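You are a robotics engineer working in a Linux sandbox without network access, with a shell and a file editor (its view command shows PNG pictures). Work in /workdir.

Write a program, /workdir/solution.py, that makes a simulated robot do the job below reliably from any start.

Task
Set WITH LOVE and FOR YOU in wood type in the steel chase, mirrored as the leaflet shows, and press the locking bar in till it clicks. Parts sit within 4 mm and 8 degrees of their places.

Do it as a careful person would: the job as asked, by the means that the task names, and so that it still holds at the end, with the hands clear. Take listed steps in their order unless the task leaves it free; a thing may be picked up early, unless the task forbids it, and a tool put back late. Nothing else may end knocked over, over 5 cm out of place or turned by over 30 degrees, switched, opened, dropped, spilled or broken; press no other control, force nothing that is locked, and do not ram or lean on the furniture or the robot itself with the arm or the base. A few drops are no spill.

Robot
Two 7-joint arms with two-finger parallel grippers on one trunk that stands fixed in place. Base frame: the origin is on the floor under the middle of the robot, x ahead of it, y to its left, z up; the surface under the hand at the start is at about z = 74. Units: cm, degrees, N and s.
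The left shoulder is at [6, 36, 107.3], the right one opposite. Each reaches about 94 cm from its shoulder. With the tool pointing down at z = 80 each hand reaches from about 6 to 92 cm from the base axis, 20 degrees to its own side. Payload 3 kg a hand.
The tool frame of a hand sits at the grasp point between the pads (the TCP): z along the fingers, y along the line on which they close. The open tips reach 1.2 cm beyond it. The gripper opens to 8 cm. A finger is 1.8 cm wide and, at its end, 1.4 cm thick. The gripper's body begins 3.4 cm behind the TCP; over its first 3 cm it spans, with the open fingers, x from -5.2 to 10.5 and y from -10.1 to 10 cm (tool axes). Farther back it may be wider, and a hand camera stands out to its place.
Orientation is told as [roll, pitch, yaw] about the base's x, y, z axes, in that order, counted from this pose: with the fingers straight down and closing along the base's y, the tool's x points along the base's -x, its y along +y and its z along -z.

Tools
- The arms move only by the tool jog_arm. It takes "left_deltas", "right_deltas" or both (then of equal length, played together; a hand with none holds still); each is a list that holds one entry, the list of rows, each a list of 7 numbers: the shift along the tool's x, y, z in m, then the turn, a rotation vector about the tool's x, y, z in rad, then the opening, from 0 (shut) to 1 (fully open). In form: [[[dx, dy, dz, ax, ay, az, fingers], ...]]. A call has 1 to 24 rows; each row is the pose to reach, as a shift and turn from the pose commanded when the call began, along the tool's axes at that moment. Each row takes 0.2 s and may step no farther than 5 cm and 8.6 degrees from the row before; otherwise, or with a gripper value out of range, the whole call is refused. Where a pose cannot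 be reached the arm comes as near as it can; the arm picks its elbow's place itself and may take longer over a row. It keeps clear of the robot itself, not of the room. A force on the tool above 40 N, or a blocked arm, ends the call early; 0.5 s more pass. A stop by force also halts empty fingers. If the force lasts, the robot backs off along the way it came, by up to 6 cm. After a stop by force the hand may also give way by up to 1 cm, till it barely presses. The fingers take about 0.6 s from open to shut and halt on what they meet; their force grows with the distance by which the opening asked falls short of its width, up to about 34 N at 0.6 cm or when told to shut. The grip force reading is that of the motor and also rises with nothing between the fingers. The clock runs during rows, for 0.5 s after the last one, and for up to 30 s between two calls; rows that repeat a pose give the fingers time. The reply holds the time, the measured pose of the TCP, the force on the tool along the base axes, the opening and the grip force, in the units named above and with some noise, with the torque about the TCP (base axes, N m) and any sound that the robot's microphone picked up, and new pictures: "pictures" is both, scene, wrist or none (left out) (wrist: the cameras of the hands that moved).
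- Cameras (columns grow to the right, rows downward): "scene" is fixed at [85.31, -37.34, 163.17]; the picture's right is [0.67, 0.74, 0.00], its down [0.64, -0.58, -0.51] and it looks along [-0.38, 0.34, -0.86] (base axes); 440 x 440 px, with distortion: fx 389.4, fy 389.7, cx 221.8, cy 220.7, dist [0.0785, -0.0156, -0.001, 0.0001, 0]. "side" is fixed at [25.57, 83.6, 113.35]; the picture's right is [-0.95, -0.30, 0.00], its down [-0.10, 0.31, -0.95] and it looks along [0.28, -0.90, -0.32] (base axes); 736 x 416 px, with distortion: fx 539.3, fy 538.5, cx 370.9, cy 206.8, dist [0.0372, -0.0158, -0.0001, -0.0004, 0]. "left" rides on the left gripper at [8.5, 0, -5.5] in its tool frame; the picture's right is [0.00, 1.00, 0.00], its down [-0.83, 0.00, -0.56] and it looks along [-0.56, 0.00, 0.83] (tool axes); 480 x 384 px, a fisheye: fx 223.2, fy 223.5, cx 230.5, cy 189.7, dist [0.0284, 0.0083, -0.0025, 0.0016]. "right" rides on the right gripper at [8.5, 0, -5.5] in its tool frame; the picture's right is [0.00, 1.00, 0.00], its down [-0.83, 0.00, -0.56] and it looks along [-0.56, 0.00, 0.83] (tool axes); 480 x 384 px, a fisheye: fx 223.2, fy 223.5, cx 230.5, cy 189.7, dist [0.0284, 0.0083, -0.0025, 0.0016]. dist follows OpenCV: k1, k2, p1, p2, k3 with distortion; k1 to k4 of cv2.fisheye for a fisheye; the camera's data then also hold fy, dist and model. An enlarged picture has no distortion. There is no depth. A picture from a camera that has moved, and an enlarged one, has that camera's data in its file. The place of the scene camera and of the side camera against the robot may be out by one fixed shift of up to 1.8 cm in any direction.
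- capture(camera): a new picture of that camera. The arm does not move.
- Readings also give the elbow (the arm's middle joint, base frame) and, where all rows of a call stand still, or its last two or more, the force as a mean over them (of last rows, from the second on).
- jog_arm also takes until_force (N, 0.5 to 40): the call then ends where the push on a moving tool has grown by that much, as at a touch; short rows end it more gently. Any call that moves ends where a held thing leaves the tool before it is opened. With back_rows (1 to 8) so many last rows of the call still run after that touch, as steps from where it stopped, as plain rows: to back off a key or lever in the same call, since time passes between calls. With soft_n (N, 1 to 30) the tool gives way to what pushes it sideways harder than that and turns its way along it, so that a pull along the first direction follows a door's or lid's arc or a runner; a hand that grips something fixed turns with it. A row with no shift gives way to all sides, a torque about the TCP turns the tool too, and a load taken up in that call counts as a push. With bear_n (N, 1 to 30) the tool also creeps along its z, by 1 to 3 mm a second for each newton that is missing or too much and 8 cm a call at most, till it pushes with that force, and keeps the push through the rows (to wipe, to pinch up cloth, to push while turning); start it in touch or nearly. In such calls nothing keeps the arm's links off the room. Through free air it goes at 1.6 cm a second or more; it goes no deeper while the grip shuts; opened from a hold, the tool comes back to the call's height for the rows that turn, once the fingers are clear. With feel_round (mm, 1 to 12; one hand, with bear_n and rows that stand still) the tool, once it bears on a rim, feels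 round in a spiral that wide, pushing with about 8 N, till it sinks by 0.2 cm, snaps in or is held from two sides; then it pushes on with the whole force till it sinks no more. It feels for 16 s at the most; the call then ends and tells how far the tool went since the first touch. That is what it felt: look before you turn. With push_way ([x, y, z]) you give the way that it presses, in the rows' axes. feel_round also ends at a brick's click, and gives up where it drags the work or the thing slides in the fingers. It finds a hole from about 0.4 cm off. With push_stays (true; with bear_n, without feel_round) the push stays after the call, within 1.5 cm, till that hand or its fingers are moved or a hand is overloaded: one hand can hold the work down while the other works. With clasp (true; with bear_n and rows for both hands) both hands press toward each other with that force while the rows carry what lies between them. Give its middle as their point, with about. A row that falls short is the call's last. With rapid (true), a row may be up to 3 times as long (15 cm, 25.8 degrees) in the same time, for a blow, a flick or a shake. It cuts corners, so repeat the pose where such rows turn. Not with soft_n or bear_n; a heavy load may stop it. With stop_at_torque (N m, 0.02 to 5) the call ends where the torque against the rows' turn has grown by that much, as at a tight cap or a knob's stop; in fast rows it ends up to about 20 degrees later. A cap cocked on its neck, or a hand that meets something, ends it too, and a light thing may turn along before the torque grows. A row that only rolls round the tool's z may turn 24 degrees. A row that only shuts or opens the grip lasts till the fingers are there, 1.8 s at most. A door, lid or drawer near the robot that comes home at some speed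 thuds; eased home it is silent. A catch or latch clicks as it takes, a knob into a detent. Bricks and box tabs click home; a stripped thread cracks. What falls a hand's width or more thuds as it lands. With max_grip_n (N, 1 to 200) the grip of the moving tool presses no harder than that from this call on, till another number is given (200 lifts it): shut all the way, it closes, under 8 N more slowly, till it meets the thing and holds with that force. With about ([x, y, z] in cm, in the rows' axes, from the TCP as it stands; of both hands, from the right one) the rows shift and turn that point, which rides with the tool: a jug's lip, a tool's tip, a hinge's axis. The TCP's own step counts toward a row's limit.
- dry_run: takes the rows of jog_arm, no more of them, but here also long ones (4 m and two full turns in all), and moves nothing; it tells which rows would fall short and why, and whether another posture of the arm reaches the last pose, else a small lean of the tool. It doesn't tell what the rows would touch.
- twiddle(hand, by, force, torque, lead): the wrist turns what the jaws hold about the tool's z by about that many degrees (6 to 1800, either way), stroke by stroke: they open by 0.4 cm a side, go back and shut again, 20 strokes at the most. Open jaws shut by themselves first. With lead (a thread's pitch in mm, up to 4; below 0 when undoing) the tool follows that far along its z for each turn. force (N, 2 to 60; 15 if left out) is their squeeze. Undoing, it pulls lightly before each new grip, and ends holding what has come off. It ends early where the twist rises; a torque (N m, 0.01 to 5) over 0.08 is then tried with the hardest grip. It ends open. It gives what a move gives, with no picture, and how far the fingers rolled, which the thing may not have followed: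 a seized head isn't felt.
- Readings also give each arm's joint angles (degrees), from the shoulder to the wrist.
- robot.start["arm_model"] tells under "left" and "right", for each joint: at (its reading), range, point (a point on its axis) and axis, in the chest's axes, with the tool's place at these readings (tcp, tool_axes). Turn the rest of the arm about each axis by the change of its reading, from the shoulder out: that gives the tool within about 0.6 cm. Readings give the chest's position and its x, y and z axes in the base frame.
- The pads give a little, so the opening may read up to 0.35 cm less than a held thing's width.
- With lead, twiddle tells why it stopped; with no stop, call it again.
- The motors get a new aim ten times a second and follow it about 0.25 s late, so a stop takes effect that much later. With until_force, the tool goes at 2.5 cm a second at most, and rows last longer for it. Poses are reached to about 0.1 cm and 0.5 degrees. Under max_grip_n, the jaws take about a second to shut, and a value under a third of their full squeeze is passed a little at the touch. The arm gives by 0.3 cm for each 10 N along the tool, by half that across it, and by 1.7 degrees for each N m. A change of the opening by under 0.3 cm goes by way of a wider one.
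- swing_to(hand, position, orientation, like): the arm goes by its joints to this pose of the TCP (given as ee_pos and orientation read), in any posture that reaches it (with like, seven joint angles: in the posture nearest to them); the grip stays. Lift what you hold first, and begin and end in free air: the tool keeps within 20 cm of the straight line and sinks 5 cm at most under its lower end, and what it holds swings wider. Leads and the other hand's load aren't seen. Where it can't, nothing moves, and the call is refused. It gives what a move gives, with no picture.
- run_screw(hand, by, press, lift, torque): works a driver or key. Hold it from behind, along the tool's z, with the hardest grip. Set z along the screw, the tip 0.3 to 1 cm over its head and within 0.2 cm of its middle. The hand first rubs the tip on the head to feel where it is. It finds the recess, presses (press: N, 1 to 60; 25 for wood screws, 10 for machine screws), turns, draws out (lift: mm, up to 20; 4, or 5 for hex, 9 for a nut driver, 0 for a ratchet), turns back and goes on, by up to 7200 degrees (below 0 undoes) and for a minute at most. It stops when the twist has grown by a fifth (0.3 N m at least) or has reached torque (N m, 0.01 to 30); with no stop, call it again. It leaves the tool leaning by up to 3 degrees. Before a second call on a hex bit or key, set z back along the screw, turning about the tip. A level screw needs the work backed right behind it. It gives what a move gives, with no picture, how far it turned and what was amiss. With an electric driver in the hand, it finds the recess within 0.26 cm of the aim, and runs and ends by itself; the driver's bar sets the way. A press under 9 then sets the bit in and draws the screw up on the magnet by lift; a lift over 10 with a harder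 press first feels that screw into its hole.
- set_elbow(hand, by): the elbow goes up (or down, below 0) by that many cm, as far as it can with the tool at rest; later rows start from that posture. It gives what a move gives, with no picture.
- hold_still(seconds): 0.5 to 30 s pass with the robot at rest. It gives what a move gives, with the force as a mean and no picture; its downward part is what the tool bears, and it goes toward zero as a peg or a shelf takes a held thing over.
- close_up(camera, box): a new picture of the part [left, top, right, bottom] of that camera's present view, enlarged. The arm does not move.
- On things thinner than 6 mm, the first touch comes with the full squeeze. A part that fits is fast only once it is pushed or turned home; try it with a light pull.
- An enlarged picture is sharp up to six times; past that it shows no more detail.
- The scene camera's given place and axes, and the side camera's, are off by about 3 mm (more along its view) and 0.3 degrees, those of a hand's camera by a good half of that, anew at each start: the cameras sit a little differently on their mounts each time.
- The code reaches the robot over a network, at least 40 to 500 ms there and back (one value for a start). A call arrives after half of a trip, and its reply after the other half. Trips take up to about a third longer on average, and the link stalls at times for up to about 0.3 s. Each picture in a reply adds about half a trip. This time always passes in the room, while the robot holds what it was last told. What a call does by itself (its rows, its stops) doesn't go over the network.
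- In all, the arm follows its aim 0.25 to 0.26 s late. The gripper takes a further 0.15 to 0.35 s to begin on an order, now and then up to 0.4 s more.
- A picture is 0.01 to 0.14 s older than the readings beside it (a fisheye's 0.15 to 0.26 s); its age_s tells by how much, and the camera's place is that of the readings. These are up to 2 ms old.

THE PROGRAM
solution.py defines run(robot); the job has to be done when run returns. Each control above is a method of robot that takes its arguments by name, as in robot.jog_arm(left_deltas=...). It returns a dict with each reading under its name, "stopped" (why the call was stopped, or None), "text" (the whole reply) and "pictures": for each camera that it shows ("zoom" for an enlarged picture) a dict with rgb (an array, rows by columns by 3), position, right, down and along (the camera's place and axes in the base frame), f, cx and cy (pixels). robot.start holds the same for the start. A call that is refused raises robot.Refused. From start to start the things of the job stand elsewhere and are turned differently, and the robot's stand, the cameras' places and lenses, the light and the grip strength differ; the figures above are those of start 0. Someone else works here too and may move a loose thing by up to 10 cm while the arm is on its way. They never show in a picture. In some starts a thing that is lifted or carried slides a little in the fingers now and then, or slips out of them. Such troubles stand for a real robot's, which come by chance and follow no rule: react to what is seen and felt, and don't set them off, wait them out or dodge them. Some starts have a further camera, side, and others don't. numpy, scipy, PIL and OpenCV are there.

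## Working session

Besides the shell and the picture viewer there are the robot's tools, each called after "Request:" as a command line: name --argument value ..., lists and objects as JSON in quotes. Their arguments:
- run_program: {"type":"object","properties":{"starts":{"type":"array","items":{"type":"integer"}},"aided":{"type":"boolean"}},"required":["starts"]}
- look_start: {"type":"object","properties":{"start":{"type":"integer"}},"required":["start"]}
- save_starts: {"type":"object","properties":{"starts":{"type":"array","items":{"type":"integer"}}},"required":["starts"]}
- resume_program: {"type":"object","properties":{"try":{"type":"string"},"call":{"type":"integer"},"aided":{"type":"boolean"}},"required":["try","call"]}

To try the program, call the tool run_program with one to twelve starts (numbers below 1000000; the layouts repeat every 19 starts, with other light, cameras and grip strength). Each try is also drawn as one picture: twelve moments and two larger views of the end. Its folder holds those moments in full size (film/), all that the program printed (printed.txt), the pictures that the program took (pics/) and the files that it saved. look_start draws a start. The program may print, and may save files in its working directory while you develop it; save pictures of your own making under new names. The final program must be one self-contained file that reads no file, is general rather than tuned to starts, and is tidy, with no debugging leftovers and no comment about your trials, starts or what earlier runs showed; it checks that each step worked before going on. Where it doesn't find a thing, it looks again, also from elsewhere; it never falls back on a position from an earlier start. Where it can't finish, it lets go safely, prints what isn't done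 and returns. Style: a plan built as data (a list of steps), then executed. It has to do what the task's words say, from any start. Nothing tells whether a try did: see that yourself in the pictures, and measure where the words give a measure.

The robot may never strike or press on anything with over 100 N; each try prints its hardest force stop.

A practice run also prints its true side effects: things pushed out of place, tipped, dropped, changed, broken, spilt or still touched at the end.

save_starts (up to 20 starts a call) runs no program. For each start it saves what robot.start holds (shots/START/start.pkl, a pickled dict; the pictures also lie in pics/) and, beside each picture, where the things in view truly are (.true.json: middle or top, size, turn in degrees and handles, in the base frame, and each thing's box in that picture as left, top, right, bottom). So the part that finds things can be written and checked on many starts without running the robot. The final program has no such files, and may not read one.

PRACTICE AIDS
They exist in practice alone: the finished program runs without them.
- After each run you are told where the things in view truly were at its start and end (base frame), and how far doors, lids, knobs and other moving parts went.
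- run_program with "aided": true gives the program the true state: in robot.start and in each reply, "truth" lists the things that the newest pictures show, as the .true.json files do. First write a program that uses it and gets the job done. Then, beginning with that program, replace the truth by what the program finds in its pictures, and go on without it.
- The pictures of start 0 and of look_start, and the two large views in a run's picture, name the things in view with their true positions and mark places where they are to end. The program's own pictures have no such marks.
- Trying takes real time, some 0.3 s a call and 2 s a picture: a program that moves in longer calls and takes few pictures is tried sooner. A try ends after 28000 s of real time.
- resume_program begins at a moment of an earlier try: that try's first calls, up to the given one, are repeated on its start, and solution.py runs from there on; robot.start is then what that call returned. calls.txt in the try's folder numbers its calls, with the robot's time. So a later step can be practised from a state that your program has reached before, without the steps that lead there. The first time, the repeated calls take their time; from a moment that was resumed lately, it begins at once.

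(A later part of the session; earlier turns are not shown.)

```bash
cd /workdir; cat src/h_hand.py src/i_bench.py src/j_ways.py
```

```text
# ---------------------------------------------------------------- a hand

class OutOfReach(Trouble):
    """An arm fell short of a pose."""


@functools.cache
def hand_points(opening):
    """Points on the outside of the fingers and, with some margin, of the rest of the hand."""
    points = []
    for side, up in itertools.product((1, -1), (0, 0.5, 1.0, 1.6, 2.4, 3.4, 4.6)):
        half, thickness = FINGER_WIDTH / 2 + 0.04 * up, FINGER_THICKNESS + 0.1 + 0.25 * up
        points += [(half * a, side * (opening / 2 + thickness * b), TIP - up)
                   for a, b in itertools.product(np.linspace(-1, 1, 5), np.linspace(0, 1, 4))
                   if up == 0 or abs(a) == 1 or b in (0, 1)]
    for z, half in ((-3.1, 2.5), (-4.3, 3.2), (-5.5, 3.6), (-7.5, 3.6), (-9.5, 3.6)):
        points += [(half * a, y, z) for a in ((-1, -0.3, 0.3, 1) if z > -4 else (-1, 1))
                   for y in np.linspace(-10.6, 10.6, 15)]
    points += itertools.product((5.5, 7.2, 8.9, 10.3), (-2.6, -0.9, 0.9, 2.6), (-4.4, -7.5))
    points += [(6 * np.cos(a), 6 * np.sin(a), z) for z in (-11.5, -13.5, -16, -20, -25, -30)
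               for a in np.linspace(0, 2 * np.pi, 20, endpoint=False)]
    return np.array(points, float)


class Hand:
    def __init__(self, robot, name):
        self.robot, self.name = robot, name
        self.side = 1 if name == 'left' else -1
        self.shoulder = np.add(robot.start['chest position'], robot.start['arm_model'][name]['point'][0])
        self.park = Pose(self.shoulder + (32, 6 * self.side, -5), tool_axes(0))
        self.heard = None                              # the last sound of a catch
        self.read(robot.start)
        self.usual_joints = self.joints
        self.aim = self.pose                           # the pose last commanded
        self.opening = min(self.width, FULL_OPENING)   # the opening last commanded
        self.load = None                               # what it holds, posed in the tool's frame
        self.is_fresh = False                          # parked, with the arm in its usual posture
        self.lens = robot.start['pictures'][name]
        self.eye = Eye(self.pose.inverse() @ camera_pose(self.lens))

    def read(self, reply):
        axes = Rotation.from_euler('xyz', reply[f'{self.name}_orientation'], degrees=True)
        self.pose = Pose(np.array(reply[f'{self.name}_ee_pos'], float), axes.as_matrix() @ DOWNWARD)
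        self.width = reply[f'{self.name}_gripper_width']
        self.force = np.array(reply[f'{self.name}_wrist_force'])
        self.joints = reply[f'{self.name}_joint angles']
        self.heard = (re.findall('click|snap|pop', reply.get('heard', '')) or [self.heard])[-1]

    def held(self):
        """The load, posed in the room."""
        return replace(self.load, pose=self.pose @ self.load.pose)

    def easy_yaw(self, point):
        """The yaw at which the wrist's last joint is in the middle of its range."""
        return heading(point - self.shoulder) - 45 * self.side

    def twist(self, pose):
        return wrap(heading(pose.R[:, 1]) - 90 - self.easy_yaw(pose.p))

    def may_reach(self, pose):
        """Whether a pose is roughly within the range of the arm and of the wrist's last joint."""
        stretch = np.linalg.norm(pose.backed(WRIST).p - self.shoulder)
        return abs(self.twist(pose)) < 155 and REACH[0] < stretch < REACH[1]

    def path(self, start, goals, step=4.5, turn_step=8.2):
        """Poses from a start through goals: round the shoulder, turning as the wrist allows."""
        poses = []
        for ends in itertools.pairwise([start, *goals]):
            yaws = [self.easy_yaw(end.p) + self.twist(end) for end in ends]
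            way = np.linspace(*(np.r_[end.p, yaw, np.degrees(to_rotvec(tool_axes(yaw).T @ end.R))]
                                for end, yaw in zip(ends, yaws)))
            outward = way[:, :2] - self.shoulder[:2]
            radii = np.linalg.norm(outward, axis=1, keepdims=True)
            way[:, :2] += outward * np.maximum(min(36, *radii[[0, -1], 0]) / radii - 1, 0)
            steps = np.diff(way, axis=0).reshape(-1, 7) / np.repeat([step, turn_step], [3, 4])
            rows = np.r_[0, np.maximum(*(np.linalg.norm(part, axis=1)
                                         for part in (steps[:, :3], steps[:, 3:]))).cumsum()]
            marks = np.linspace(0, rows[-1], int(rows[-1]) + 2)[1:]
            poses += [Pose(at[:3], tool_axes(at[3]) @ from_rotvec(np.radians(at[4:])))
                      for at in np.transpose([np.interp(marks, rows, part) for part in way.T])]
        return poses

    def deltas(self, poses):
        steps = (self.aim.inverse() @ pose for pose in poses)
        return {f'{self.name}_deltas': [[
            [*(step.p / 100).tolist(), *to_rotvec(step.R).tolist(), self.opening / FULL_OPENING]
            for step in steps]]}

    def try_out(self, goals):
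        """What the robot says to going from where the hand is through these poses."""
        poses = self.path(self.aim, goals, step=15, turn_step=45)
        return self.robot.dry_run(**self.deltas(poses[:24]))['text']

    def jog(self, poses, **options):
        """Runs rows through these poses. Tells whether they were stopped."""
        for first in range(0, len(poses), 20):
            reply = self.robot.jog_arm(**self.deltas(poses[first:first + 20]), **options)
            self.read(reply)
            self.is_fresh = False
            self.aim = poses[first:first + 20][-1]
            short = 'out of reach' in reply['text']
            if reply['stopped'] or short or 'bear_n' in options:
                self.aim = self.pose.shifted(-self.pose.R @ (GIVE * (self.force @ self.pose.R)))
            if reply['stopped'] and self.load:
                self.jog_still(1)
            if self.load and self.width < 0.6:
                lost, self.load = self.load, None
                raise Trouble(f'the {lost.sort} slipped out of the fingers')
            if short:
                raise OutOfReach(f'the {self.name} arm does not reach where it was sent')
            if reply['stopped']:
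                return True
        return False

    def jog_still(self, rows):
        self.read(self.robot.jog_arm(**self.deltas([self.aim] * rows)))

    def move(self, *goals, step=4.5):
        """Goes through free air, with a short halt at each goal."""
        poses = []
        for start, goal in itertools.pairwise([self.aim, *goals]):
            poses += self.path(start, [goal], step) + [goal]
        began = self.aim
        if self.jog(poses) or np.linalg.norm(self.force) > 15:
            self.jog(self.path(self.aim, [self.pose.shifted(2 * unit(began.p - self.pose.p))]))
            raise Trouble(f'the {self.name} hand met something on its way')
        off = np.linalg.norm(self.pose.p - self.aim.p)
        if np.linalg.norm(self.force) < 3:  # the readings tell where the commands really point
            error, share = self.aim.inverse() @ self.pose, 0.4 if off < 0.2 else 0.9
            self.aim = self.aim @ Pose(error.p * share, from_rotvec(to_rotvec(error.R) * share))
        return off

    def settle(self, goal, tolerance=0.07):
        for _ in range(3):
            if self.move(goal, step=2.0) < tolerance and angle_between(self.pose.R, goal.R) < 0.3:
                break

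    def feel(self, *goals, force=3.0, step=0.25):
        """Goes slowly and stops at a touch. Tells whether it touched."""
        return self.jog(self.path(self.aim, goals, step, 2.0), until_force=force)

    def is_contorted(self):
        """Whether the elbow or the wrist has rolled far from its usual posture."""
        return abs(self.joints[2]) > 75 or abs(self.joints[4]) > 75

    def swing_to_park(self):
        self.read(self.robot.swing_to(hand=self.name, position=self.park.p.tolist(),
                                      orientation=[0, 0, 0], like=self.usual_joints))
        self.aim, self.is_fresh = self.pose, True

    def set_opening(self, opening):
        self.opening = float(np.clip(opening, 0, FULL_OPENING))
        self.jog_still(1)

    def expected_view(self, pose):
        """The geometry of the picture that the camera would take with the tool at a pose."""
        return View(self.lens, self.eye, self.width, pose @ self.eye.mount)

    def capture(self):
        return View(self.robot.capture(camera=self.name)['pictures'][self.name], self.eye, self.width)

    def zoom_box(self, points):
        """The square of the picture that holds these points, as far as it shows them."""
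        view = self.expected_view(self.pose)
        pixels = view.project(points).clip(0, view.size)
        side = np.clip(np.ptp(pixels, axis=0).max(), 80, view.size)
        low = np.clip((pixels.min(0) + pixels.max(0) - side) / 2, 0, view.size - side)
        return np.r_[low, low + side].astype(int)

    def zoom(self, points):
        reply = self.robot.close_up(camera=self.name, box=self.zoom_box(points).tolist())
        return View(reply['pictures']['zoom'], self.eye, self.width)


# ---------------------------------------------------------------- what is known of the bench

class Bench:
    def __init__(self, chase):
        self.chase, self.table, self.mat, self.leaflet = chase, None, None, None
        self.things = []  # the blocks and bars that have been made out
        self.lumps = []   # wood that hasn't

    def fixtures(self):
        table = Slab(self.chase @ Pose(-UP * (TABLE_BELOW + 5)), np.array([90, 90, 5.0]))
        return [table, *chase_walls(self.chase), *filter(None, [self.mat])]

    def others(self, thing):
        return [other for other in self.things if other is not thing]

    def move_chase(self, chase):
        """Takes note that the chase has moved, with what is set in it."""
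        for thing in self.things:
            if thing.is_set:
                thing.pose = chase @ self.chase.inverse() @ thing.pose
        self.chase = chase

    def floor(self, points):
        """The height of the chase's bed, the mat or the table, whichever is under each point."""
        in_chase = np.all(np.abs(self.chase.into(points))[..., :2] < CHASE_INSIDE, axis=-1)
        on_mat = np.all(np.abs(self.mat.pose.into(points))[..., :2] < self.mat.half[:2], axis=-1)
        return self.chase.p[2] - np.select([in_chase, on_mat], [CHASE_DEPTH, MAT_BELOW], TABLE_BELOW)

    def room(self, points, but=None, most=2.0):
        """How near points come to anything but one thing, counted up to most."""
        least = most
        if self.leaflet:
            least = min(least, box_distance(points, self.leaflet.pose, self.leaflet.half).min())
        low = points[points[:, 2] < self.chase.p[2] + 3 + most]
        if len(low):
            middle, radius = (low.min(0) + low.max(0)) / 2, np.linalg.norm(np.ptp(low, axis=0)) / 2
            for thing in self.fixtures() + self.others(but) + self.lumps:
                for pose, half in thing.boxes():
                    if np.linalg.norm(pose.p - middle) < radius + np.linalg.norm(half) + least:
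                        least = min(least, box_distance(low, pose, half).min())
        return least

    def grid(self, centre=None, half=(25, 58)):
        """Points a little over the floor, round a centre or all over the work area."""
        centre = self.chase.out((-2, 0, 0)) if centre is None else centre
        grid = level_grid(centre[:2], half, 0, 0.25)
        grid[..., 2] = (self.floor(grid) if self.mat else self.chase.p[2] - MAT_BELOW) + 0.6
        return grid

    def prior(self, thing):
        """Where a thing lies flat its height is that of the floor; else it is about as it was."""
        slopes = np.abs(thing.pose.R[2])
        height = thing.half[slopes.argmax()]
        floor = self.floor(thing.pose.out(box_corners(0.7 * thing.half))).max()
        if slopes @ thing.half < height + 0.2 and abs(thing.pose.p[2] - height - floor) < 0.25:
            return resting(floor, 0.005)
        return near(thing.pose, (0.3, 0.3, 0.08), (1, 2, 4), thing.pose.R if thing.upright else np.eye(3))

    def shown(self, view, points):
        """Whether these points are over the table and a view shows them, clear of the leaflet."""
        sheet, half = self.leaflet.pose, self.leaflet.half
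        lens, ends = sheet.into(view.pose.p), sheet.into(points)
        share = (lens[2] - half[2]) / np.maximum(lens[2] - ends[..., 2:], 1e-6)
        crossing = np.abs(lens + share * (ends - lens))[..., :2]
        hidden = (share[..., 0] < 1) & np.all(crossing < half[:2] + 1, axis=-1)
        if self.table:
            hidden |= box_distance(points, self.table.pose, self.table.half) > -1
        return view.shows(points) & ~hidden

    def forget_missing(self, view):
        """Forgets the things that a picture shows to be gone from where they were."""
        for thing in list(self.things):
            corners = thing.pose.out(box_corners(thing.half))
            if self.shown(view, corners).all() and view.sharpness(thing.pose.p) > 6.5:
                own = (view.cover([thing], 0) > 0) & (view.cover(self.others(thing), 0) == 0)
                if own.sum() > 60 and view.map(thing.material)[own].mean() < 0.2:
                    self.things.remove(thing)

    def strange_wood(self, view):
        """Patches of wood in a picture that belong to nothing known, as points in the room."""
        grid = self.grid()
        wood = view.map('wood') * (1 - view.cover(self.things))
        mask = morph((view.sample(wood, grid) > 0.5) & self.shown(view, grid), cv2.MORPH_CLOSE, 5)
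        return [part for part in patches(morph(mask, cv2.MORPH_OPEN, 3), grid) if len(part) > 20]

    def add_bars(self, views):
        for sort in BARS.keys() - {thing.sort for thing in self.things}:
            bar = spot_bar(sort, views, self.grid())
            if bar:
                bar = bar.fitted(views, (1.0, 0.7, 0.5, 0.3),
                                 near(bar.pose, (2, 2, 0.5), (0.2, 3, 10), bar.pose.R))
                self.things.append(bar.fitted(views, (0.3, 0.2), self.prior(bar)))

    def add_blocks(self, wide, sharp, grid):
        """Adds the new blocks that stand on a grid. What can't be made out is kept as a lump."""
        shown = np.array([self.shown(view, grid) for view in wide])
        untried, failed = np.ones(grid.shape[:2]), []
        while True:
            votes = block_votes(wide, grid, shown, self.things) * untried
            if votes.max() < 0.2:
                break
            seed = grid[np.unravel_index(votes.argmax(), votes.shape)] - UP * 0.6
            untried *= np.linalg.norm((grid - seed)[..., :2], axis=-1) > 1.3
            if not self.add_block(sharp, seed):
                failed.append(seed)
        for seed in failed:
            if self.room(seed[None] + UP) > 0.5 and not self.add_block(sharp, seed):
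                self.lumps.append(Slab(Pose(seed + UP * 1.4), np.array([1.5, 1.5, 1.4])))

    def add_block(self, views, seed):
        parts = cutouts(views, seed + UP, self.things)
        block = identify(parts, seed)
        if not block or np.any(np.abs(block.pose.p - seed - UP * 1.3) > (2.5, 2.5, 1.6)):
            return False
        self.things.append(block.fitted(parts, (0.15, 0.1), self.prior(block)))
        return True


# ---------------------------------------------------------------- ways to take hold and put down

@dataclass
class Carry:
    hand: Hand
    thing: object
    hold: Pose       # the tool in the thing's frame, as it lies
    load: Pose       # the thing in the tool's frame, once the fingers have shut
    target: Pose     # where the thing goes
    opening: float = FULL_OPENING

    @property
    def take(self):
        return self.thing.pose @ self.hold

    @property
    def leave(self):
        return self.target @ self.load.inverse()


def look_alikes(thing):
    """The turns of a thing's own frame after which it looks the same."""
    flips = [np.eye(3), turn('z', 180), turn('x', 180), turn('y', 180)]
    return flips[:4 if thing.sort == SPACE else 2 if thing.sort in (*BARS, 'I', 'O') else 1]


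def axes_closing_along(direction, lean=0.0):
    """The tool as upright as this closing direction allows, then leaned."""
    down = unit(direction * direction[2] - UP)
    return np.stack([np.cross(direction, down), direction, down], axis=1) @ turn('y', lean)


def away(tool, by):
    """A tool pose lifted in the plane of its pads."""
    return tool.shifted(-axes_closing_along(tool.R[:, 1])[:, 2] * by)


def least_turn(a, b):
    """The smallest rotation that takes one direction to another."""
    return Rotation.align_vectors([b], [a])[0].as_matrix()


def nearest_axis(axes, direction):
    both = np.hstack([axes, -axes])
    return both[:, np.argmax(direction @ both)]


def fit_fingers(bench, carry):
    """Finds an opening with which the hand gets to its hold. Tells whether there is one."""
    take, thing = carry.take, carry.thing
    if abs(take.R[2, 1]) > 0.55 or not carry.hand.may_reach(take):
        return False
    width = 2 * np.abs(carry.hold.R[:, 1]) @ thing.half if thing.sort != LOCKING_BAR else KNOB_WIDTH
    for margin, wanted in ((1.6, 0.15), (1.0, 0.15), (0.6, 0.1), (0.45, 0.05)):
        points = hand_points(round(width + margin, 1))
        if all(bench.room(away(take, by).out(points), thing) > wanted + 0.05 * by
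               for by in (0, 1, 2.5, HOVER)):
            carry.opening = width + margin
            return True
    return False


def setting_carries(bench, hands, thing, step):
    """The carries that take a thing straight to its place in the chase, the best first."""
    for hand, (along, high, yaw), alike in itertools.product(hands, step.holds(), look_alikes(thing)):
        target = bench.chase @ Pose(np.array([step.x, step.y, thing.half[2] - CHASE_DEPTH]),
                                    turn('z', -90) @ alike)
        leave = bench.chase @ Pose(np.array([step.x, step.y, high - CHASE_DEPTH]) + along,
                                   tool_axes(yaw))
        carry = Carry(hand, thing, target.inverse() @ leave, leave.inverse() @ target, target)
        if carry.take.R[2, 2] < -0.8 and hand.may_reach(leave) and fit_fingers(bench, carry):
            yield carry


def free_spots(bench, thing):
    """Points of the mat with room round them, the best first."""
    spots = bench.mat.pose.out(level_grid((0, 0), bench.mat.half[:2] - 3, bench.mat.half[2], 1.5))
    spots = spots.reshape(-1, 3)
    room = np.min([box_distance(spots + UP * 0.5, *box)
                   for other in chase_walls(bench.chase) + bench.others(thing) + bench.lumps
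                   for box in other.boxes()], axis=0)
    room = np.minimum(room, box_distance(spots, bench.leaflet.pose, bench.leaflet.half) - 9)
    score = np.minimum(room, 5.5) - 0.05 * np.linalg.norm(spots - thing.pose.p, axis=1)
    return spots[[k for k in np.argsort(-score)[:60:4] if room[k] > 2.5]]


def free_holds(thing, flip):
    """Holds on a block as cost, closing direction, and the leans to take it and to leave it."""
    axes = thing.pose.R
    directions = [(0.0, axes[:, k] * sign) for k in range(3) for sign in (1, -1)]
    if flip:
        leans = [(-35, 50), (-30, 50), (-25, 50), (-20, 50), (-35, 40), (-15, 55)]
        options = [(abs(abs(a - b) - 82) / 10, a, b) for pair in leans for a, b in (pair, pair[::-1])]
    else:
        options = [(abs(lean) / 15, lean, lean) for lean in (0, -15, 15, -30, 30, 45)]
        for yaw in range(0, 360, 10):
            direction = turn('z', yaw)[:, 0]
            askew = np.degrees(np.arccos(min(1, direction @ nearest_axis(axes, direction))))
            directions.append((1 + askew / 6, direction))
    holds = [(cost + more, direction, *leans) for cost, direction in directions
             for more, *leans in options if abs(direction[2]) < 0.55]
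    return sorted(holds, key=lambda hold: hold[0])


def staging_carries(bench, hands, thing, flip):
    """The carries that take a block to a free spot; with flip they turn its face upward."""
    spots = free_spots(bench, thing)
    for (_, closing, first, last), hand in itertools.product(free_holds(thing, flip), hands):
        squared = least_turn(nearest_axis(thing.pose.R, closing), closing) @ thing.pose.R
        take_axes = axes_closing_along(closing, first)
        in_hand = take_axes.T @ squared
        tipped = tool_axes(0, last) @ in_hand
        righting = least_turn(nearest_axis(tipped, UP), UP)
        rise = (righting @ tipped)[2, 2]
        if flip and (abs(rise) if thing.sort == SPACE else rise) < squared[2, 2] + 0.5:
            continue
        if not flip:
            tipped = righting @ tipped
        for back in (0.5, 0.8, 1.1, 1.35, np.abs(in_hand[2]) @ thing.half + TIP - 0.55)[:5 - flip]:
            take = Pose(thing.pose.p, take_axes).backed(back)
            carry = Carry(hand, thing, thing.pose.inverse() @ take, Pose(UP * back, in_hand), None)
            if fit_fingers(bench, carry) and fit_landing(bench, carry, tipped, spots):
                yield carry
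                break


def fit_landing(bench, carry, axes, spots):
    """Finds a spot and a yaw at which to put a block down. Tells whether there are any."""
    height = np.abs(axes[2]) @ carry.thing.half
    points = hand_points(round(carry.opening + 0.6, 1))
    spine = np.linspace(-1, 1, 15)[:, None] * (carry.thing.half[0], 0, 0)
    yaws = sorted(range(0, 360, 20), key=lambda yaw: abs(wrap(heading(axes[:, 1]) + yaw)))
    for spot, yaw in itertools.product(spots, yaws):
        carry.target = Pose(spot + UP * height, turn('z', yaw) @ axes)
        leave = carry.leave
        if leave.out(points)[:, 2].min() < spot[2] + 0.2:
            return False
        easy = abs(carry.hand.twist(leave)) < 120 and carry.hand.may_reach(leave.shifted((-4, 0, 4)))
        if easy and all(bench.room(part, carry.thing) > wanted for part, wanted in (
                (leave.out(points), 0.19), (leave.out(points[points[:, 2] < -1]), 0.5),
                (carry.target.out(spine) * (1, 1, 0) + UP * (spot[2] + 2), 1.95))):
            return True
    return False
```

```bash
cd /workdir; cat src/k_work.py
```

```text
# ---------------------------------------------------------------- getting about and looking

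class Looker:
    """Moves the hands safely and keeps the knowledge of the bench up to date."""

    def __init__(self, robot):
        self.left, self.right = self.hands = Hand(robot, 'left'), Hand(robot, 'right')
        self.bench = None

    def hands_for(self, point):
        """Both hands, the one that has the point at the easier distance first."""
        return sorted(self.hands, key=lambda hand: abs(np.linalg.norm(point - hand.shoulder) - 55))

    def room(self, hand, pose):
        points = hand_points(round(max(hand.width, hand.opening), 1))
        if hand.load:
            points = np.vstack([points, hand.load.pose.out(box_corners(hand.load.half))])
        return self.bench.room(pose.out(points))

    def routes(self, start, goal):
        yield [goal]
        for back, height in itertools.product((0, 5, 10, 20), (8, 14)):
            level = self.bench.chase.p[2] + height
            rise, fall = (end.raised(max(0, level - end.p[2])) for end in (start, goal))
            inward = self.bench.chase.R @ (-back, 0, 0)
            yield [rise.shifted(inward), fall.shifted(inward), goal]
            yield [rise, rise.shifted(inward), fall.shifted(inward), fall, goal]

    def travel(self, hand, goal):
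        """Takes a hand to a pose, clear of everything."""
        wanted = min(1.5, self.room(hand, hand.aim), self.room(hand, goal)) - 0.1
        for route in self.routes(hand.aim, goal):
            if all(self.room(hand, pose) > wanted for pose in hand.path(hand.aim, route, 2.5)):
                hand.move(*route)
                return
        raise Trouble(f'the {hand.name} hand has no free way')

    def park(self, hand):
        """Takes a hand out of the way, and its arm back to the usual posture."""
        try:
            if np.linalg.norm(hand.aim.p - hand.park.p) > 2:
                self.travel(hand, hand.park)
            if hand.is_contorted():
                hand.swing_to_park()
        except OutOfReach:
            for shift in ((-3, 0, 6), (0, 0, 6), (-3, 0, 0)) * 3:
                if self.bench.room(hand.aim.out(hand_points(FULL_OPENING)), most=12) < 12:
                    with contextlib.suppress(OutOfReach):
                        hand.move(hand.aim.shifted(shift))
            hand.swing_to_park()

    def make_ready(self, hand):
        """Gives a hand the bench to itself."""
        for each in self.hands:
            if each is not hand or each.is_contorted() and not each.load:
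                self.park(each)

    def reaches(self, hand, goals):
        """Whether a hand can go through these poses, if need be by starting afresh from its park."""
        self.make_ready(hand)
        verdict = hand.try_out(goals)
        if 'another posture' in verdict and not hand.is_fresh:
            self.park(hand)
            hand.swing_to_park()
            verdict = hand.try_out(goals)
        return 'fall short' not in verdict

    def stand_at(self, hand, poses):
        """Takes a hand to the first of these poses that is free. Tells whether one was."""
        free = (pose for pose in poses if hand.may_reach(pose) and self.room(hand, pose) > 1.5)
        for pose in itertools.islice(free, 6):
            if self.reaches(hand, [pose]):
                self.travel(hand, pose)
                return True
        return False

    def stand_by_chase(self, hand, offset, yaw, lean=0):
        """Stands at an offset from the chase, mirrored for the right hand, or a bit further back."""
        x, y, z = offset
        return self.stand_at(hand, (self.bench.chase @ Pose(
            np.array([x - back, y * hand.side, z]), tool_axes(-hand.side * yaw, lean))
            for back in (0, 3, 6, 10)))

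    def find_fixtures(self):
        """Finds the chase and the leaflet from well in front of them."""
        hand, views, chase = self.right, [], None
        self.left.move(self.left.park)
        for y, height in ((20, -6), (48, -6), (34, 2), (6, -2)):
            hand.move(Pose(hand.shoulder + (32, y, height), tool_axes(0, -33)))
            views.append(hand.capture())
            chase = chase or spot_chase(views[-1], TABLE_HEIGHT + TABLE_BELOW)
            if chase and len(views) > 1:
                self.bench = Bench(chase)
                hand.eye.tint = mat_colour(views[0], chase)
                self.bench.leaflet = find_leaflet(views, chase)
                if self.bench.leaflet:
                    return
        raise Trouble('the chase and the leaflet were not found')

    def chase_views(self, hand):
        """Views of the chase from all round."""
        views, corners = [], box_corners(np.r_[CHASE_INSIDE + CHASE_WALL + 1, 0])
        for station in CHASE_STATIONS:
            if self.stand_by_chase(hand, *station):
                if not views:
                    view = hand.capture()
                    self.bench.move_chase(spot_chase(view, self.bench.chase.p[2]) or self.bench.chase)
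                    if not self.bench.mat:
                        hand.eye.tint = mat_colour(view, self.bench.chase)
                views.append(hand.zoom(self.bench.chase.out(corners)))
        if not views:
            raise Trouble('the chase is out of sight')
        return views

    def measure_chase(self):
        """Measures the chase with both hands, which also tells how their cameras really sit."""
        bench, views = self.bench, self.chase_views(self.right) + self.chase_views(self.left)
        bench.chase, _ = fit_chase(views, bench.chase, (1.2, 0.8, 0.6), False)
        chase = bench.chase.raised(self.touch_bed(self.left) + CHASE_DEPTH - bench.chase.p[2])
        bench.chase, error = fit_chase(views, chase, (0.6, 0.5, 0.3, 0.2, 0.12, 0.1, 0.1), True)
        if error > 0.06:
            raise Trouble('the chase could not be measured')

    def follow_chase(self, hand):
        """Looks whether the chase is still where it was, and if not measures it anew."""
        was = self.bench.chase
        seen, error = fit_chase([hand.capture()], was, (0.6, 0.4, 0.25, 0.2), False)
        if error > 0.08 or np.linalg.norm(seen.p - was.p) > 0.2 or angle_between(seen.R, was.R) > 1:
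            views = self.chase_views(hand)
            seen, error = fit_chase(views, self.bench.chase, (1.2, 0.8, 0.5, 0.3, 0.2, 0.12), False)
            self.bench.move_chase(seen if error < 0.06 else was)
            if error >= 0.06:
                raise Trouble('the chase could not be measured')

    def touch_bed(self, hand):
        """The height of the chase's bed, as felt by the shut fingers."""
        over = self.bench.chase @ Pose(UP * (TIP + 3), tool_axes(-90 * hand.side))
        hand.opening = 0
        self.travel(hand, over)
        if not hand.feel(over.raised(-6)):
            raise Trouble('the bed of the chase was not felt')
        hand.jog([hand.aim] * 4, bear_n=2)
        height = hand.pose.p[2] - TIP
        hand.move(over)
        return height

    def zoom_on_strangers(self, hand, view):
        """Enlarged pictures of the unknown wood on the hand's side of the table."""
        def span(points):
            return np.ptp(view.project(points), axis=0).max()

        groups = []
        for part in self.bench.strange_wood(view):
            if self.bench.chase.into(part)[:, 1].mean() * hand.side < -3:
                continue
            around = part.mean(axis=0) + box_corners(np.r_[np.ptp(part, axis=0)[:2] / 2 + 0.7, 1.3])
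            group = min(groups, key=lambda group: span(np.vstack([*group, around])), default=None)
            if group and span(np.vstack([*group, around])) < 110:
                group.append(around)
            else:
                groups.append([around])
        return [hand.zoom(np.vstack(group)) for group in groups]

    def survey(self):
        """Looks over the whole table, and closely at whatever is new on it."""
        bench, wide, sharp = self.bench, [], []
        for hand in sorted(self.hands, key=lambda hand: -np.linalg.norm(hand.aim.p - hand.park.p)):
            hand.opening = FULL_OPENING
            for offset, yaw in SURVEY_STATIONS:
                if self.stand_by_chase(hand, offset, yaw):
                    wide.append(hand.capture())
                    bench.forget_missing(wide[-1])
                    sharp += self.zoom_on_strangers(hand, wide[-1])
        if not bench.mat:
            bench.mat, bench.table = find_mat_and_table(wide, bench.chase)
        bench.lumps, known = [], list(bench.things)
        bench.add_bars(wide)
        bench.add_blocks(wide, sharp, bench.grid())
        doubtful = [thing for thing in bench.things if thing not in known and thing.sort not in BARS
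                    and (thing.rivals or thing.pose.R[2, 2] < 0.99)]
        for thing in sorted(doubtful + bench.lumps, key=lambda thing: thing.pose.p[1]):
            if thing in bench.things + bench.lumps:
                self.study(thing)

    def study(self, thing):
        """Looks at a block from four sides and makes it out anew. Gives what it found there."""
        bench, point = self.bench, thing.pose.p
        hand, views = self.hands_for(point)[0], []
        hand.opening = FULL_OPENING
        for side in sorted((-128, -43, 43, 128), reverse=hand.twist(hand.aim) > 0):
            poses = (Pose(point, tool_axes(hand.easy_yaw(point) + side + aside)) @ Pose(offset)
                     for offset, aside in itertools.product(STUDY_OFFSETS, (0, 20, -20)))
            if self.stand_at(hand, poses):
                views.append(hand.zoom(point + box_corners(np.array([3.8, 3.8, 1.5]))))
        if len(views) < 2:
            return []
        bench.things = bench.others(thing)
        known = len(bench.things)
        bench.lumps = [lump for lump in bench.lumps if np.linalg.norm(lump.pose.p - point) > 2]
        bench.add_blocks(views, views, bench.grid(point, (2.5, 2.5)))
        for block in bench.things[known:]:
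            block.is_studied = True
        return bench.things[known:]

    def close_views(self, hand, thing):
        """Sharp views of a thing from where the hand is, without what hides or adjoins it."""
        if thing.sort in BARS:
            parts = thing.pose.out(np.outer((-1, 0, 1), (thing.half[0] - 2, 0, 0)))
            return [hand.zoom(part + box_corners(np.array([2.8, 2.8, 1.0])))
                    for part in parts[hand.expected_view(hand.pose).shows(parts)]]
        view = hand.zoom(thing.pose.out(box_corners(thing.half + 1.2)))
        part, others = Cutout(view, thing.pose.p, 3.0), self.bench.others(thing)
        toward = unit((view.pose.p - thing.pose.p) * (1, 1, 0))
        probes = thing.pose.p + np.outer((0.2, -0.2), toward)
        nearer = [other for other in others + chase_walls(self.bench.chase)[:4]
                  if np.subtract(*box_distance(probes, *other.boxes()[0])) < 0.1]
        own = cv2.erode(part.cover([thing], 0), np.ones((7, 7)))
        part.usable &= (part.cover(nearer) == 0) & (part.cover(others) <= own)
        return [part]

    def confirm(self, hand, thing):
        """Measures a thing again from close by. Tells whether it is what it was taken for."""
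        views = self.close_views(hand, thing)
        found = views and thing.fitted(views, (0.7, 0.5, 0.3, 0.15, 0.1), self.bench.prior(thing))
        if not found or found.misfit(views) > thing.most_misfit:
            self.bench.things.remove(thing)
            raise Trouble(f'the {thing.sort} is not where it was')
        thing.pose = found.pose
        return thing.sort in BARS or thing.is_studied or not found.is_misread(views)

    def look_in_hand(self, hand):
        """Measures how the load sits between the pads."""
        held = hand.held()
        views, axes = self.close_views(hand, held), hand.pose.R
        spin = {LOCKING_BAR: 5, SPACING_BAR: 0.3}.get(held.sort, 0.1)
        guesses = [held.fitted(views, (0.4, 0.2, 0.1, 0.1),
                               near(held.pose, (0.3, 0.02, 0.05), (0.1, 1, spin), axes))]
        if guesses[0].misfit(views) > 0.4 * held.most_misfit:
            for x, z, tilt in itertools.product((-0.5, 0.5), (0, 0.6), (-12, 0, 12)):
                slid = Pose(held.pose.p + axes @ (x, 0, z), axes @ turn('y', tilt) @ axes.T @ held.pose.R)
                guesses.append(replace(held, pose=slid).fitted(
                    views, (0.6, 0.4, 0.2, 0.1, 0.1), near(slid, (1, 0.02, 1), (0.1, 15, spin), axes)))
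        best = min(guesses, key=lambda guess: guess.misfit(views) / held.most_misfit
                   - 0.15 * (guess is guesses[0]))
        if best.misfit(views) > held.most_misfit:
            raise Trouble(f'the {held.sort} does not sit as expected in the fingers')
        hand.load.pose = hand.pose.inverse() @ best.pose
```

```bash
cd /workdir; cat src/l_set.py; cat dbg.py; cat w/opt.py | cut -c1-200; cat lg
```

```text
# ---------------------------------------------------------------- the job

@dataclass
class Step:
    """A part and its place in the chase's frame."""
    sort: str
    x: float
    y: float = 0.0
    ends_line: bool = False

    def holds(self):
        """Where the tool may be when the part is home: offset, height over the bed, and yaw."""
        if self.sort == SPACING_BAR:
            return [(np.array([0, -along * np.sign(yaw), 0]), 1.5, yaw)
                    for along in (1, 2.5, -1, 4, -3) for yaw in (90, -90)]
        if self.sort == LOCKING_BAR:
            return [(np.array([0.25, 0, 0]), 2.75, yaw) for yaw in (0, 180)]
        off_neighbour = max(0, FINGER_WIDTH / 2 + 0.25 - body_half(self.sort)[0])
        return [(np.array([0, off_neighbour, 0]), 2.6, yaw) for yaw in (90, -90)]


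def line(sorts, x):
    """The steps for a line. Seen from the robot it runs from right to left, as type does."""
    widths = np.array([2 * body_half(sort)[0] for sort in sorts])
    gap = (2 * CHASE_INSIDE[1] - widths.sum()) / (len(sorts) + 1)
    middles = np.cumsum(widths + gap) - widths / 2 - CHASE_INSIDE[1]
    return [Step(sort, x, y, y == middles[-1]) for sort, y in zip(sorts, middles)]


PLAN = [
    Step(SPACING_BAR, NOTCH_X),
    *line([*'WITH', SPACE, *'LOVE'], FAR_LINE),
    *line([HEART, *'FOR', SPACE, *'YOU', HEART], NEAR_LINE),
    Step(LOCKING_BAR, LOCKING_X),
]
WANTED = {step.sort for step in PLAN} - BARS.keys()


class Typesetter(Looker):
    def loose(self):
        return [thing for thing in self.bench.things if not thing.is_set]

    def choose(self, sort):
        """The loose thing that is most likely of this sort and the least trouble."""
        def doubt(thing):
            rivals = [rival.sort for rival in thing.rivals]
            if thing.sort == sort:
                return bool(rivals) + 0.5 * (thing.pose.R[2, 2] < 0.99)
            return 2 if sort in rivals else np.inf

        def study_the_like():
            for thing in self.loose():
                if sort in SORTS and thing.sort in SORTS and not thing.is_studied:
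                    if abs(thing.half[0] - body_half(sort)[0]) < 0.16 and thing in self.bench.things:
                        self.study(thing)

        for search in (lambda: None, self.survey, study_the_like):
            search()
            best = min(self.loose(), key=doubt, default=None)
            if best and doubt(best) < np.inf:
                return best
        lying = [thing for thing in self.loose() if not thing.upright and sort in SORTS]
        if not lying:
            raise Trouble(f'no {sort} was found')
        return min(lying, key=lambda thing: abs(thing.half[0] - body_half(sort)[0]))

    def first_in_reach(self, carries):
        for carry in itertools.islice(carries, 12):
            hover = away(carry.take, HOVER)
            if self.reaches(carry.hand, [hover, carry.take, hover, carry.leave.raised(HOVER),
                                         carry.leave]):
                return carry
        return None

    def pick(self, carry):
        hand, thing = carry.hand, carry.thing
        hand.opening = carry.opening
        self.travel(hand, away(carry.take, HOVER))
        if not self.confirm(hand, thing):
            self.study(thing)
            return False
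        if not fit_fingers(self.bench, carry):
            return False
        hand.opening, take = carry.opening, carry.take
        hand.settle(away(take, 2.2))
        if hand.feel(take):
            raise Trouble(f'the fingers met something on the way to the {thing.sort}')
        hand.settle(take)
        hand.set_opening(0)
        hand.jog_still(2)
        width = KNOB_WIDTH if thing.sort == LOCKING_BAR else 2 * np.abs(carry.load.R[1]) @ thing.half
        if not width - 0.45 < hand.width < carry.opening - 0.2:
            hand.set_opening(carry.opening)
            raise Trouble(f'the fingers did not get hold of the {thing.sort}')
        self.bench.things.remove(thing)
        missed = hand.pose.into(take.p) * (1, 0, 1)
        hand.load = replace(thing, pose=carry.load.shifted(missed))
        hand.move(away(take, 1.5), away(take, HOVER), step=1.5)
        return True

    def let_go(self, hand, opening):
        """Opens the fingers and lifts them clear. Gives the thing as it was left."""
        thing, hand.load = hand.held(), None
        self.bench.things.append(thing)
        hand.set_opening(hand.width - 0.4)
        hand.set_opening(opening)
        hand.move(away(hand.aim, 2), step=0.6)
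        hand.move(away(hand.aim, HOVER - 2))
        return thing

    def put_down(self, hand, target):
        """Puts the load down on the mat and looks how it has come to lie."""
        self.travel(hand, (target @ hand.load.pose.inverse()).raised(HOVER - 1))
        hand.move((target @ hand.load.pose.inverse()).raised(2.5))
        hand.feel(hand.aim.raised(-3.2), force=2.5)
        if hand.held().pose.p[2] > target.p[2] + 0.8:
            raise Trouble(f'something is in the way of putting the {hand.load.sort} down')
        thing = self.let_go(hand, hand.width + 1.2)
        if thing.sort not in BARS:
            for block in self.study(thing):
                block.is_staged = True

    def way_to_stage(self, block):
        """A carry that brings a block into the open, and face up if that can be done as well."""
        hands = self.hands_for(block.pose.p)
        sure_of_face = all(rival.pose.R[:, 2] @ block.pose.R[:, 2] > 0.8 for rival in block.rivals)
        for flip in (True, False):
            if not flip or not block.upright and (sure_of_face or block.is_staged):
                carry = self.first_in_reach(staging_carries(self.bench, hands, block, flip))
                if carry:
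                    return carry
        return None

    def stage(self, thing):
        """Brings a block into the open; if it is hemmed in, or a bar, one of its neighbours."""
        def distance(other):
            return np.linalg.norm(other.pose.p - thing.pose.p)

        for block in sorted(self.loose(), key=distance):
            in_the_way = block.sort in WANTED and distance(block) < 7 and not block.is_staged
            if in_the_way or block is thing and block.sort not in BARS:
                carry = self.way_to_stage(block)
                if carry:
                    if self.pick(carry):
                        self.put_down(carry.hand, carry.target)
                    return
        raise Trouble(f'there is no way to take hold of the {thing.sort}')

    def fetch(self, step):
        """Gets the part of a step into a hand, held so that it can go in."""
        for _ in range(8):
            thing = self.choose(step.sort)
            carry = thing.sort == step.sort and self.first_in_reach(
                setting_carries(self.bench, self.hands_for(thing.pose.p), thing, step))
            if not carry:
                self.stage(thing)
            elif self.pick(carry):
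                return carry
        raise Trouble(f'the {step.sort} could not be taken up the right way')

    def over(self, carry, x, y, z, yaw=0.0):
        """The tool's pose that has the load at an offset from its place, in the chase's axes."""
        place = Pose(carry.target.p + self.bench.chase.R @ (x, y, z), turn('z', yaw) @ carry.target.R)
        return place @ carry.hand.load.pose.inverse()

    def height(self, carry):
        """How high the load is over its place."""
        return carry.hand.held().pose.p[2] - carry.target.p[2]

    def wiggle(self, carry, x, y, offsets, depth=0.25):
        """Bears lightly on the load and works it about till it is down. Tells whether it is."""
        for first in range(0, len(offsets), 8):
            if self.height(carry) < depth:
                break
            level = self.height(carry)
            carry.hand.jog([self.over(carry, x + dx, y + dy, level, yaw)
                            for dx, dy, yaw in offsets[first:first + 8] for _ in range(2)], bear_n=4)
        return self.height(carry) < depth

    def bring_over(self, carry, aside):
        """Brings the load near its place, and measures it and the chase from there."""
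        place = self.bench.chase.inverse() @ carry.target
        self.travel(carry.hand, self.over(carry, aside, 0, 4.5))
        self.look_in_hand(carry.hand)
        self.follow_chase(carry.hand)
        carry.target = self.bench.chase @ place
        if np.linalg.norm(carry.hand.aim.p - self.over(carry, aside, 0, 4.5).p) > 2:
            self.travel(carry.hand, self.over(carry, aside, 0, 4.5))

    def check_place(self, carry, thing):
        self.confirm(carry.hand, thing)
        off = np.linalg.norm(thing.pose.p - carry.target.p)
        if off > 0.35 or angle_between(thing.pose.R, carry.target.R) > 6:
            raise Trouble(f'the {thing.sort} does not sit in its place')
        thing.is_set = True

    def lay_spacing_bar(self, step, carry):
        hand = carry.hand
        self.bring_over(carry, 0)
        hand.settle(self.over(carry, 0, 0, 1.5), 0.04)
        hand.feel(self.over(carry, 0, 0, -0.3), step=0.1)
        if not self.wiggle(carry, 0, 0, spiral(0.25, 0.25, 0.8, 96)):
            raise Trouble(f'the {step.sort} does not go into its notches')
        self.check_place(carry, self.let_go(hand, 3.0))

    def set_block(self, step, carry):
        hand, ledge = carry.hand, CHASE_DEPTH + 0.2
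        self.bring_over(carry, 2.8 * np.sign(step.x))
        aside, entry = -0.15 * (step.x < 0), -0.12 if step.ends_line else 0.3
        hand.settle(self.over(carry, aside, 0.3, 2.9))
        if not hand.feel(self.over(carry, aside, 0.3, ledge)):
            hand.move(self.over(carry, 0, entry, ledge), step=0.15)
            hand.feel(self.over(carry, 0, entry, -0.3), step=0.15)
        if not self.wiggle(carry, 0, entry, spiral(0.25, 0.25, 0, 40)):
            raise Trouble(f'the {step.sort} does not go down into the chase')
        hand.move(self.over(carry, 0, 0, self.height(carry) + 0.04), step=0.1)
        self.check_place(carry, self.let_go(hand, BLOCK_DEPTH + 0.4))

    def lock(self, step, carry):
        """Comes down behind the far line, pushes that home with the bar, and presses the bar in."""
        hand, ledge = carry.hand, CHASE_DEPTH + 0.25
        self.bring_over(carry, 2.0)
        hand.settle(self.over(carry, 2.0, 0, 2.9))
        if hand.feel(self.over(carry, 2.0, 0, ledge)):
            raise Trouble(f'the {step.sort} met something on its way down')
        hand.feel(self.over(carry, -0.15, 0, ledge), force=4, step=0.12)
        hand.settle(self.over(carry, 0, 0, ledge), 0.04)
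        hand.heard = None
        hand.feel(self.over(carry, 0, 0, -0.3), step=0.1)
        self.wiggle(carry, 0, 0, spiral(0.15, 0.25, 0.6, 48), depth=0.6)
        for force in (12, 18, 24, 30, 30) * (self.height(carry) < 0.6):
            if hand.heard in (None, 'pop'):
                hand.jog([hand.aim] * 8, bear_n=force)
        if hand.heard in (None, 'pop'):
            raise Trouble(f'the {step.sort} did not click')
        hand.jog([hand.aim] * 4, bear_n=3)
        self.let_go(hand, 3.5).is_set = True

    def carry_out(self, step):
        actions = {SPACING_BAR: self.lay_spacing_bar, LOCKING_BAR: self.lock}
        actions.get(step.sort, self.set_block)(step, self.fetch(step))

    def clear_hands(self):
        """Lifts the hands off whatever they were at, and puts down what they hold."""
        for hand in self.hands:
            if self.room(hand, hand.aim) < 1.5:
                hand.move(away(hand.aim, 4), step=1.0)
            if hand.load:
                thing = hand.held()
                carry = Carry(hand, thing, hand.load.pose.inverse(), hand.load.pose, None, hand.width)
                flat = least_turn(nearest_axis(thing.pose.R, UP), UP) @ thing.pose.R
                if not fit_landing(self.bench, carry, flat, free_spots(self.bench, thing)):
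                    raise Trouble(f'there is no room to put the {thing.sort} down')
                self.put_down(hand, carry.target)

    def work(self, step):
        for tries_left in range(4, -1, -1):
            try:
                return self.carry_out(step)
            except Trouble as trouble:
                print(f'Trouble: {trouble}.')
                self.clear_hands()
                if not tries_left:
                    raise
                self.survey()


def spiral(x, y, yaw, count):
    """Offsets that swing wider and wider in x, y and yaw, each at its own pace."""
    return [((0.25 + 0.75 * k / count) * np.array([x, y, yaw]) * np.sin(np.array([1.3, 0.47, 0.8]) * k))
            for k in range(1, count + 1)]


def run(robot):
    setter, done = Typesetter(robot), 0
    try:
        setter.find_fixtures()
        setter.measure_chase()
        setter.survey()
        for step in PLAN:
            setter.work(step)
            done += 1
        print('Both lines are set and the locking bar has clicked.')
    except (Trouble, robot.Refused) as trouble:
        print(f'Stopped: {trouble}. Not set:', ', '.join(step.sort for step in PLAN[done:]))
    for hand in setter.hands * bool(setter.bench):
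        with contextlib.suppress(Trouble, robot.Refused):
            setter.park(hand)
# ---- development wrapper
import pickle as _pk, time as _tm, traceback as _tb, base64 as _b64, zlib as _zl
np.set_printoptions(precision=2, suppress=True, linewidth=200)
_S = dict(n=0, t=0.0, rec=[], log=None, setter=None, depth=0)
def LOG(*a):
    if _S['log'] is None: _S['log'] = open('log.txt', 'w')
    print(f"[{_S['n']:4d} {_S['t']:6.1f}]" + ' ' * _S['depth'], *a, file=_S['log'], flush=True)
def _plain(o):
    if isinstance(o, Hand): return {'__c': 'HandState', **{k: _plain(v) for k, v in o.__dict__.items() if k in ('aim', 'opening', 'load', 'eye', 'name')}}
    if isinstance(o, (Pose, Slab, Bar, Block, Bench, Eye)): return {'__c': type(o).__name__, **{k: _plain(v) for k, v in o.__dict__.items()}}
    if isinstance(o, (list, tuple)): return type(o)(_plain(v) for v in o)
    return o
def _rich(o):
    if isinstance(o, dict) and '__c' in o:
        d = {k: _rich(v) for k, v in o.items() if k != '__c'}
        if o['__c'] == 'HandState': return d
        x = object.__new__(globals()[o['__c']]); x.__dict__.update(d); return x
    if isinstance(o, (list, tuple)): return type(o)(_rich(v) for v in o)
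    return o
def _d(o):
    if isinstance(o, (Block, Bar)):
        R = o.pose.R
        return f"{o.sort}@{o.pose.p} tilt{np.degrees(np.arccos(np.clip(R[2,2],-1,1))):.0f} yaw{heading(R[:,0]):.1f}" + (' riv' + ','.join(r.sort + f'({r.pose.R[:,2]@R[:,2]:.0f})' for r in o.rivals) if getattr(o, 'rivals', 0) else '')
    if isinstance(o, Slab): return f'slab@{o.pose.p} {o.half} x{o.pose.R[:,0]}'
    if isinstance(o, Pose): return f'{o.p} yaw{heading(o.R[:,1])-90:.1f} lean{np.degrees(np.arcsin(o.R[2,0])):.1f} roll{np.degrees(np.arcsin(o.R[2,1])):.1f}'
    if isinstance(o, Hand): return o.name
    if isinstance(o, Step): return o.sort
    if isinstance(o, Carry): return f'{o.hand.name} {_d(o.thing)} take {_d(o.take)} open{o.opening:.1f} leave {_d(o.leave)}'
    if isinstance(o, (list, tuple)): return '[' + '; '.join(map(_d, o[:6])) + ']'
    if isinstance(o, (View,)): return 'view'
    return str(o)[:60]
class _Proxy:
    def __init__(s, r): s.r = r; s.start = r.start; s.Refused = r.Refused
    def __getattr__(s, name):
        def call(**kw):
            _S['n'] += 1
            rep = getattr(s.r, name)(**kw)
            _S['t'] = rep.get('t', _S['t'])
            _S['rec'].append((name, kw, {**rep, 'pictures': {k: {a: b for a, b in v.items() if a != 'rgb'} for k, v in rep.get('pictures', {}).items()}}))
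            snd = [l for l in rep['text'].split('\n') if any(w in l.lower() for w in ('sound', 'click', 'thud', 'heard'))]
            if snd: LOG('SOUND', snd)
            if name == 'jog_arm' and (rep['stopped'] or len(kw) > 1):
                h = 'left' if 'left_deltas' in kw else 'right'
                LOG('  jog', {k: v for k, v in kw.items() if 'deltas' not in k}, np.array(rep[h + '_ee_pos']), np.array(rep[h + '_orientation']), 'F', np.array(rep[h + '_wrist_force']), 'w', rep[h + '_gripper_width'], (rep['stopped'] or '')[:90])
            if name == 'dry_run' and 'fall short' in rep['text']: LOG('  dry', rep['text'][:200].replace('\n', ' '))
            return rep
        return call
def _wrap(cls, name, after=None):
    f = getattr(cls, name)
    def g(self, *a, **k):
        LOG('>', name, *map(_d, a)); _S['depth'] += 1
        try: r = f(self, *a, **k)
        except Trouble as e: _S['depth'] -= 1; LOG('!', name, e); raise
        _S['depth'] -= 1
        if after: after(self, r, *a)
        return r
    setattr(cls, name, g)
def _things(self, *a):
    for t in self.bench.things + self.bench.lumps:
        if not getattr(t, 'is_set', 0): LOG('    ', _d(t))
def _save(name):
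    s = _S['setter']; _pk.dump(dict(n=_S['n'], bench=_plain(s.bench), hands=_plain(s.hands)), open(name, 'wb'))
_mis = {}
for _c in (Block, Bar):
    def _m(self, views, _f=_c.misfit):
        r = _f(self, views); _mis['last'] = r; _mis.setdefault('all', []).append(round(float(r), 2)); return r
    _c.misfit = _m
_wrap(Looker, 'find_fixtures', lambda s, r: LOG('chase', _d(s.bench.chase), 'leaflet', _d(s.bench.leaflet)))
_wrap(Looker, 'measure_chase', lambda s, r: LOG('chase', s.bench.chase.p, heading(s.bench.chase.R[:, 0]), [(h.eye.error.p, np.degrees(to_rotvec(h.eye.error.R))) for h in s.hands]))
_wrap(Looker, 'survey', lambda s, r: (LOG('mat', s.bench.chase.into(s.bench.mat.pose.p), s.bench.mat.half, 'table', s.bench.chase.into(s.bench.table.pose.p), s.bench.table.half), _things(s)))
def _fc(views, chase, reaches, calibrate, _f=fit_chase):
    r = _f(views, chase, reaches, calibrate)
    if _S['setter'].bench.mat: LOG('chase fit', len(views), chase.into(r[0].p), round(heading(r[0].R[:, 0]), 2), round(r[1], 3))
    return r
fit_chase = _fc
_wrap(Looker, 'study', lambda s, r, t: LOG('=', _d(r), f"mf {_mis.get('last',9):.2f}"))
_wrap(Looker, 'confirm', lambda s, r, h, t: LOG('=', r, _d(t), 'in chase', s.bench.chase.into(t.pose.p), f"mf {_mis.get('last',9):.2f}"))
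def _lih(self, hand, _f=Looker.look_in_hand):
    a = hand.load.pose; _mis['all'] = []
    try: _f(self, hand)
    finally: LOG('in hand: moved', hand.load.pose.p - a.p, np.degrees(to_rotvec(hand.load.pose.R @ a.R.T)), 'w', hand.width, 'mf', _mis['all'][0], _mis['last'])
Looker.look_in_hand = _lih
for _n in ('pick', 'stage', 'put_down', 'clear_hands'): _wrap(Typesetter, _n)
def _wig(self, carry, *a, _f=Typesetter.wiggle, **k):
    LOG('wiggle from', round(self.height(carry), 2), 'at', self.bench.chase.R.T @ (carry.hand.held().pose.p - carry.target.p))
    r = _f(self, carry, *a, **k); LOG('wiggle ->', r, self.bench.chase.R.T @ (carry.hand.held().pose.p - carry.target.p)); return r
Typesetter.wiggle = _wig
def _work(self, step, _f=Typesetter.work):
    k = [s is step for s in PLAN].index(True)
    if k < RESUME_STEP: return
    if k >= STOP_STEP: raise Trouble('dev stop')
    _save(f'state{k:02d}.pkl'); LOG('==== STEP', k, step.sort, np.round([step.x, step.y], 2))
    return _f(self, step)
Typesetter.work = _work
RESUME_STEP, STOP_STEP, RESUME_STATE = 0, 99, None
def _init(self, robot, _f=Typesetter.__init__):
    _f(self, robot); _S['setter'] = self
    if RESUME_STATE:
        st = _pk.loads(_zl.decompress(_b64.b64decode(RESUME_STATE))); self.bench = _rich(st['bench']); _S['n'] = st['n']
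        for h, d in zip(self.hands, _rich(st['hands'])): h.__dict__.update(d)
        skip = [1]
        self.find_fixtures = self.measure_chase = lambda: None
        self.survey = lambda: skip.pop() if skip else Typesetter.survey(self)
Typesetter.__init__ = _init
_run = run
def run(robot):
    t0 = _tm.process_time()
    try: _run(_Proxy(robot))
    except Exception: LOG(_tb.format_exc()); print(_tb.format_exc()[-700:])
    LOG('cpu', _tm.process_time() - t0)
    _pk.dump(({**robot.start, 'pictures': {k: {a: b for a, b in v.items() if a != 'rgb'} for k, v in robot.start['pictures'].items()}}, _S['rec']), open('rec.pkl', 'wb'))
    if _S['setter'] and _S['setter'].bench: _save('state_end.pkl')
STOP_STEP=99
#!/bin/bash
# lg RUN FROM_PATTERN [N]
grep -v ' dry ' runs/$1/log.txt | grep -v 'W@\[ *[0-9.]* *-[56][0-9]' | sed -n "/$2/,\$p" | sed 's/stopped in row \([0-9]*\) ([a-z]* hand): the force on the tool changed by as much as was asked.*/STOP\1/; s/until_force/uf/; s/  */ /g' | sed -E "s/^\[ ?([0-9]+) [0-9.]+\]/\1/; s/ roll-?0\.[0-9]//g; s/ lean-?0\.[0-9]//g; s/ tilt0//g" | cut -c1-${4:-170} | head -${3:-40}
```

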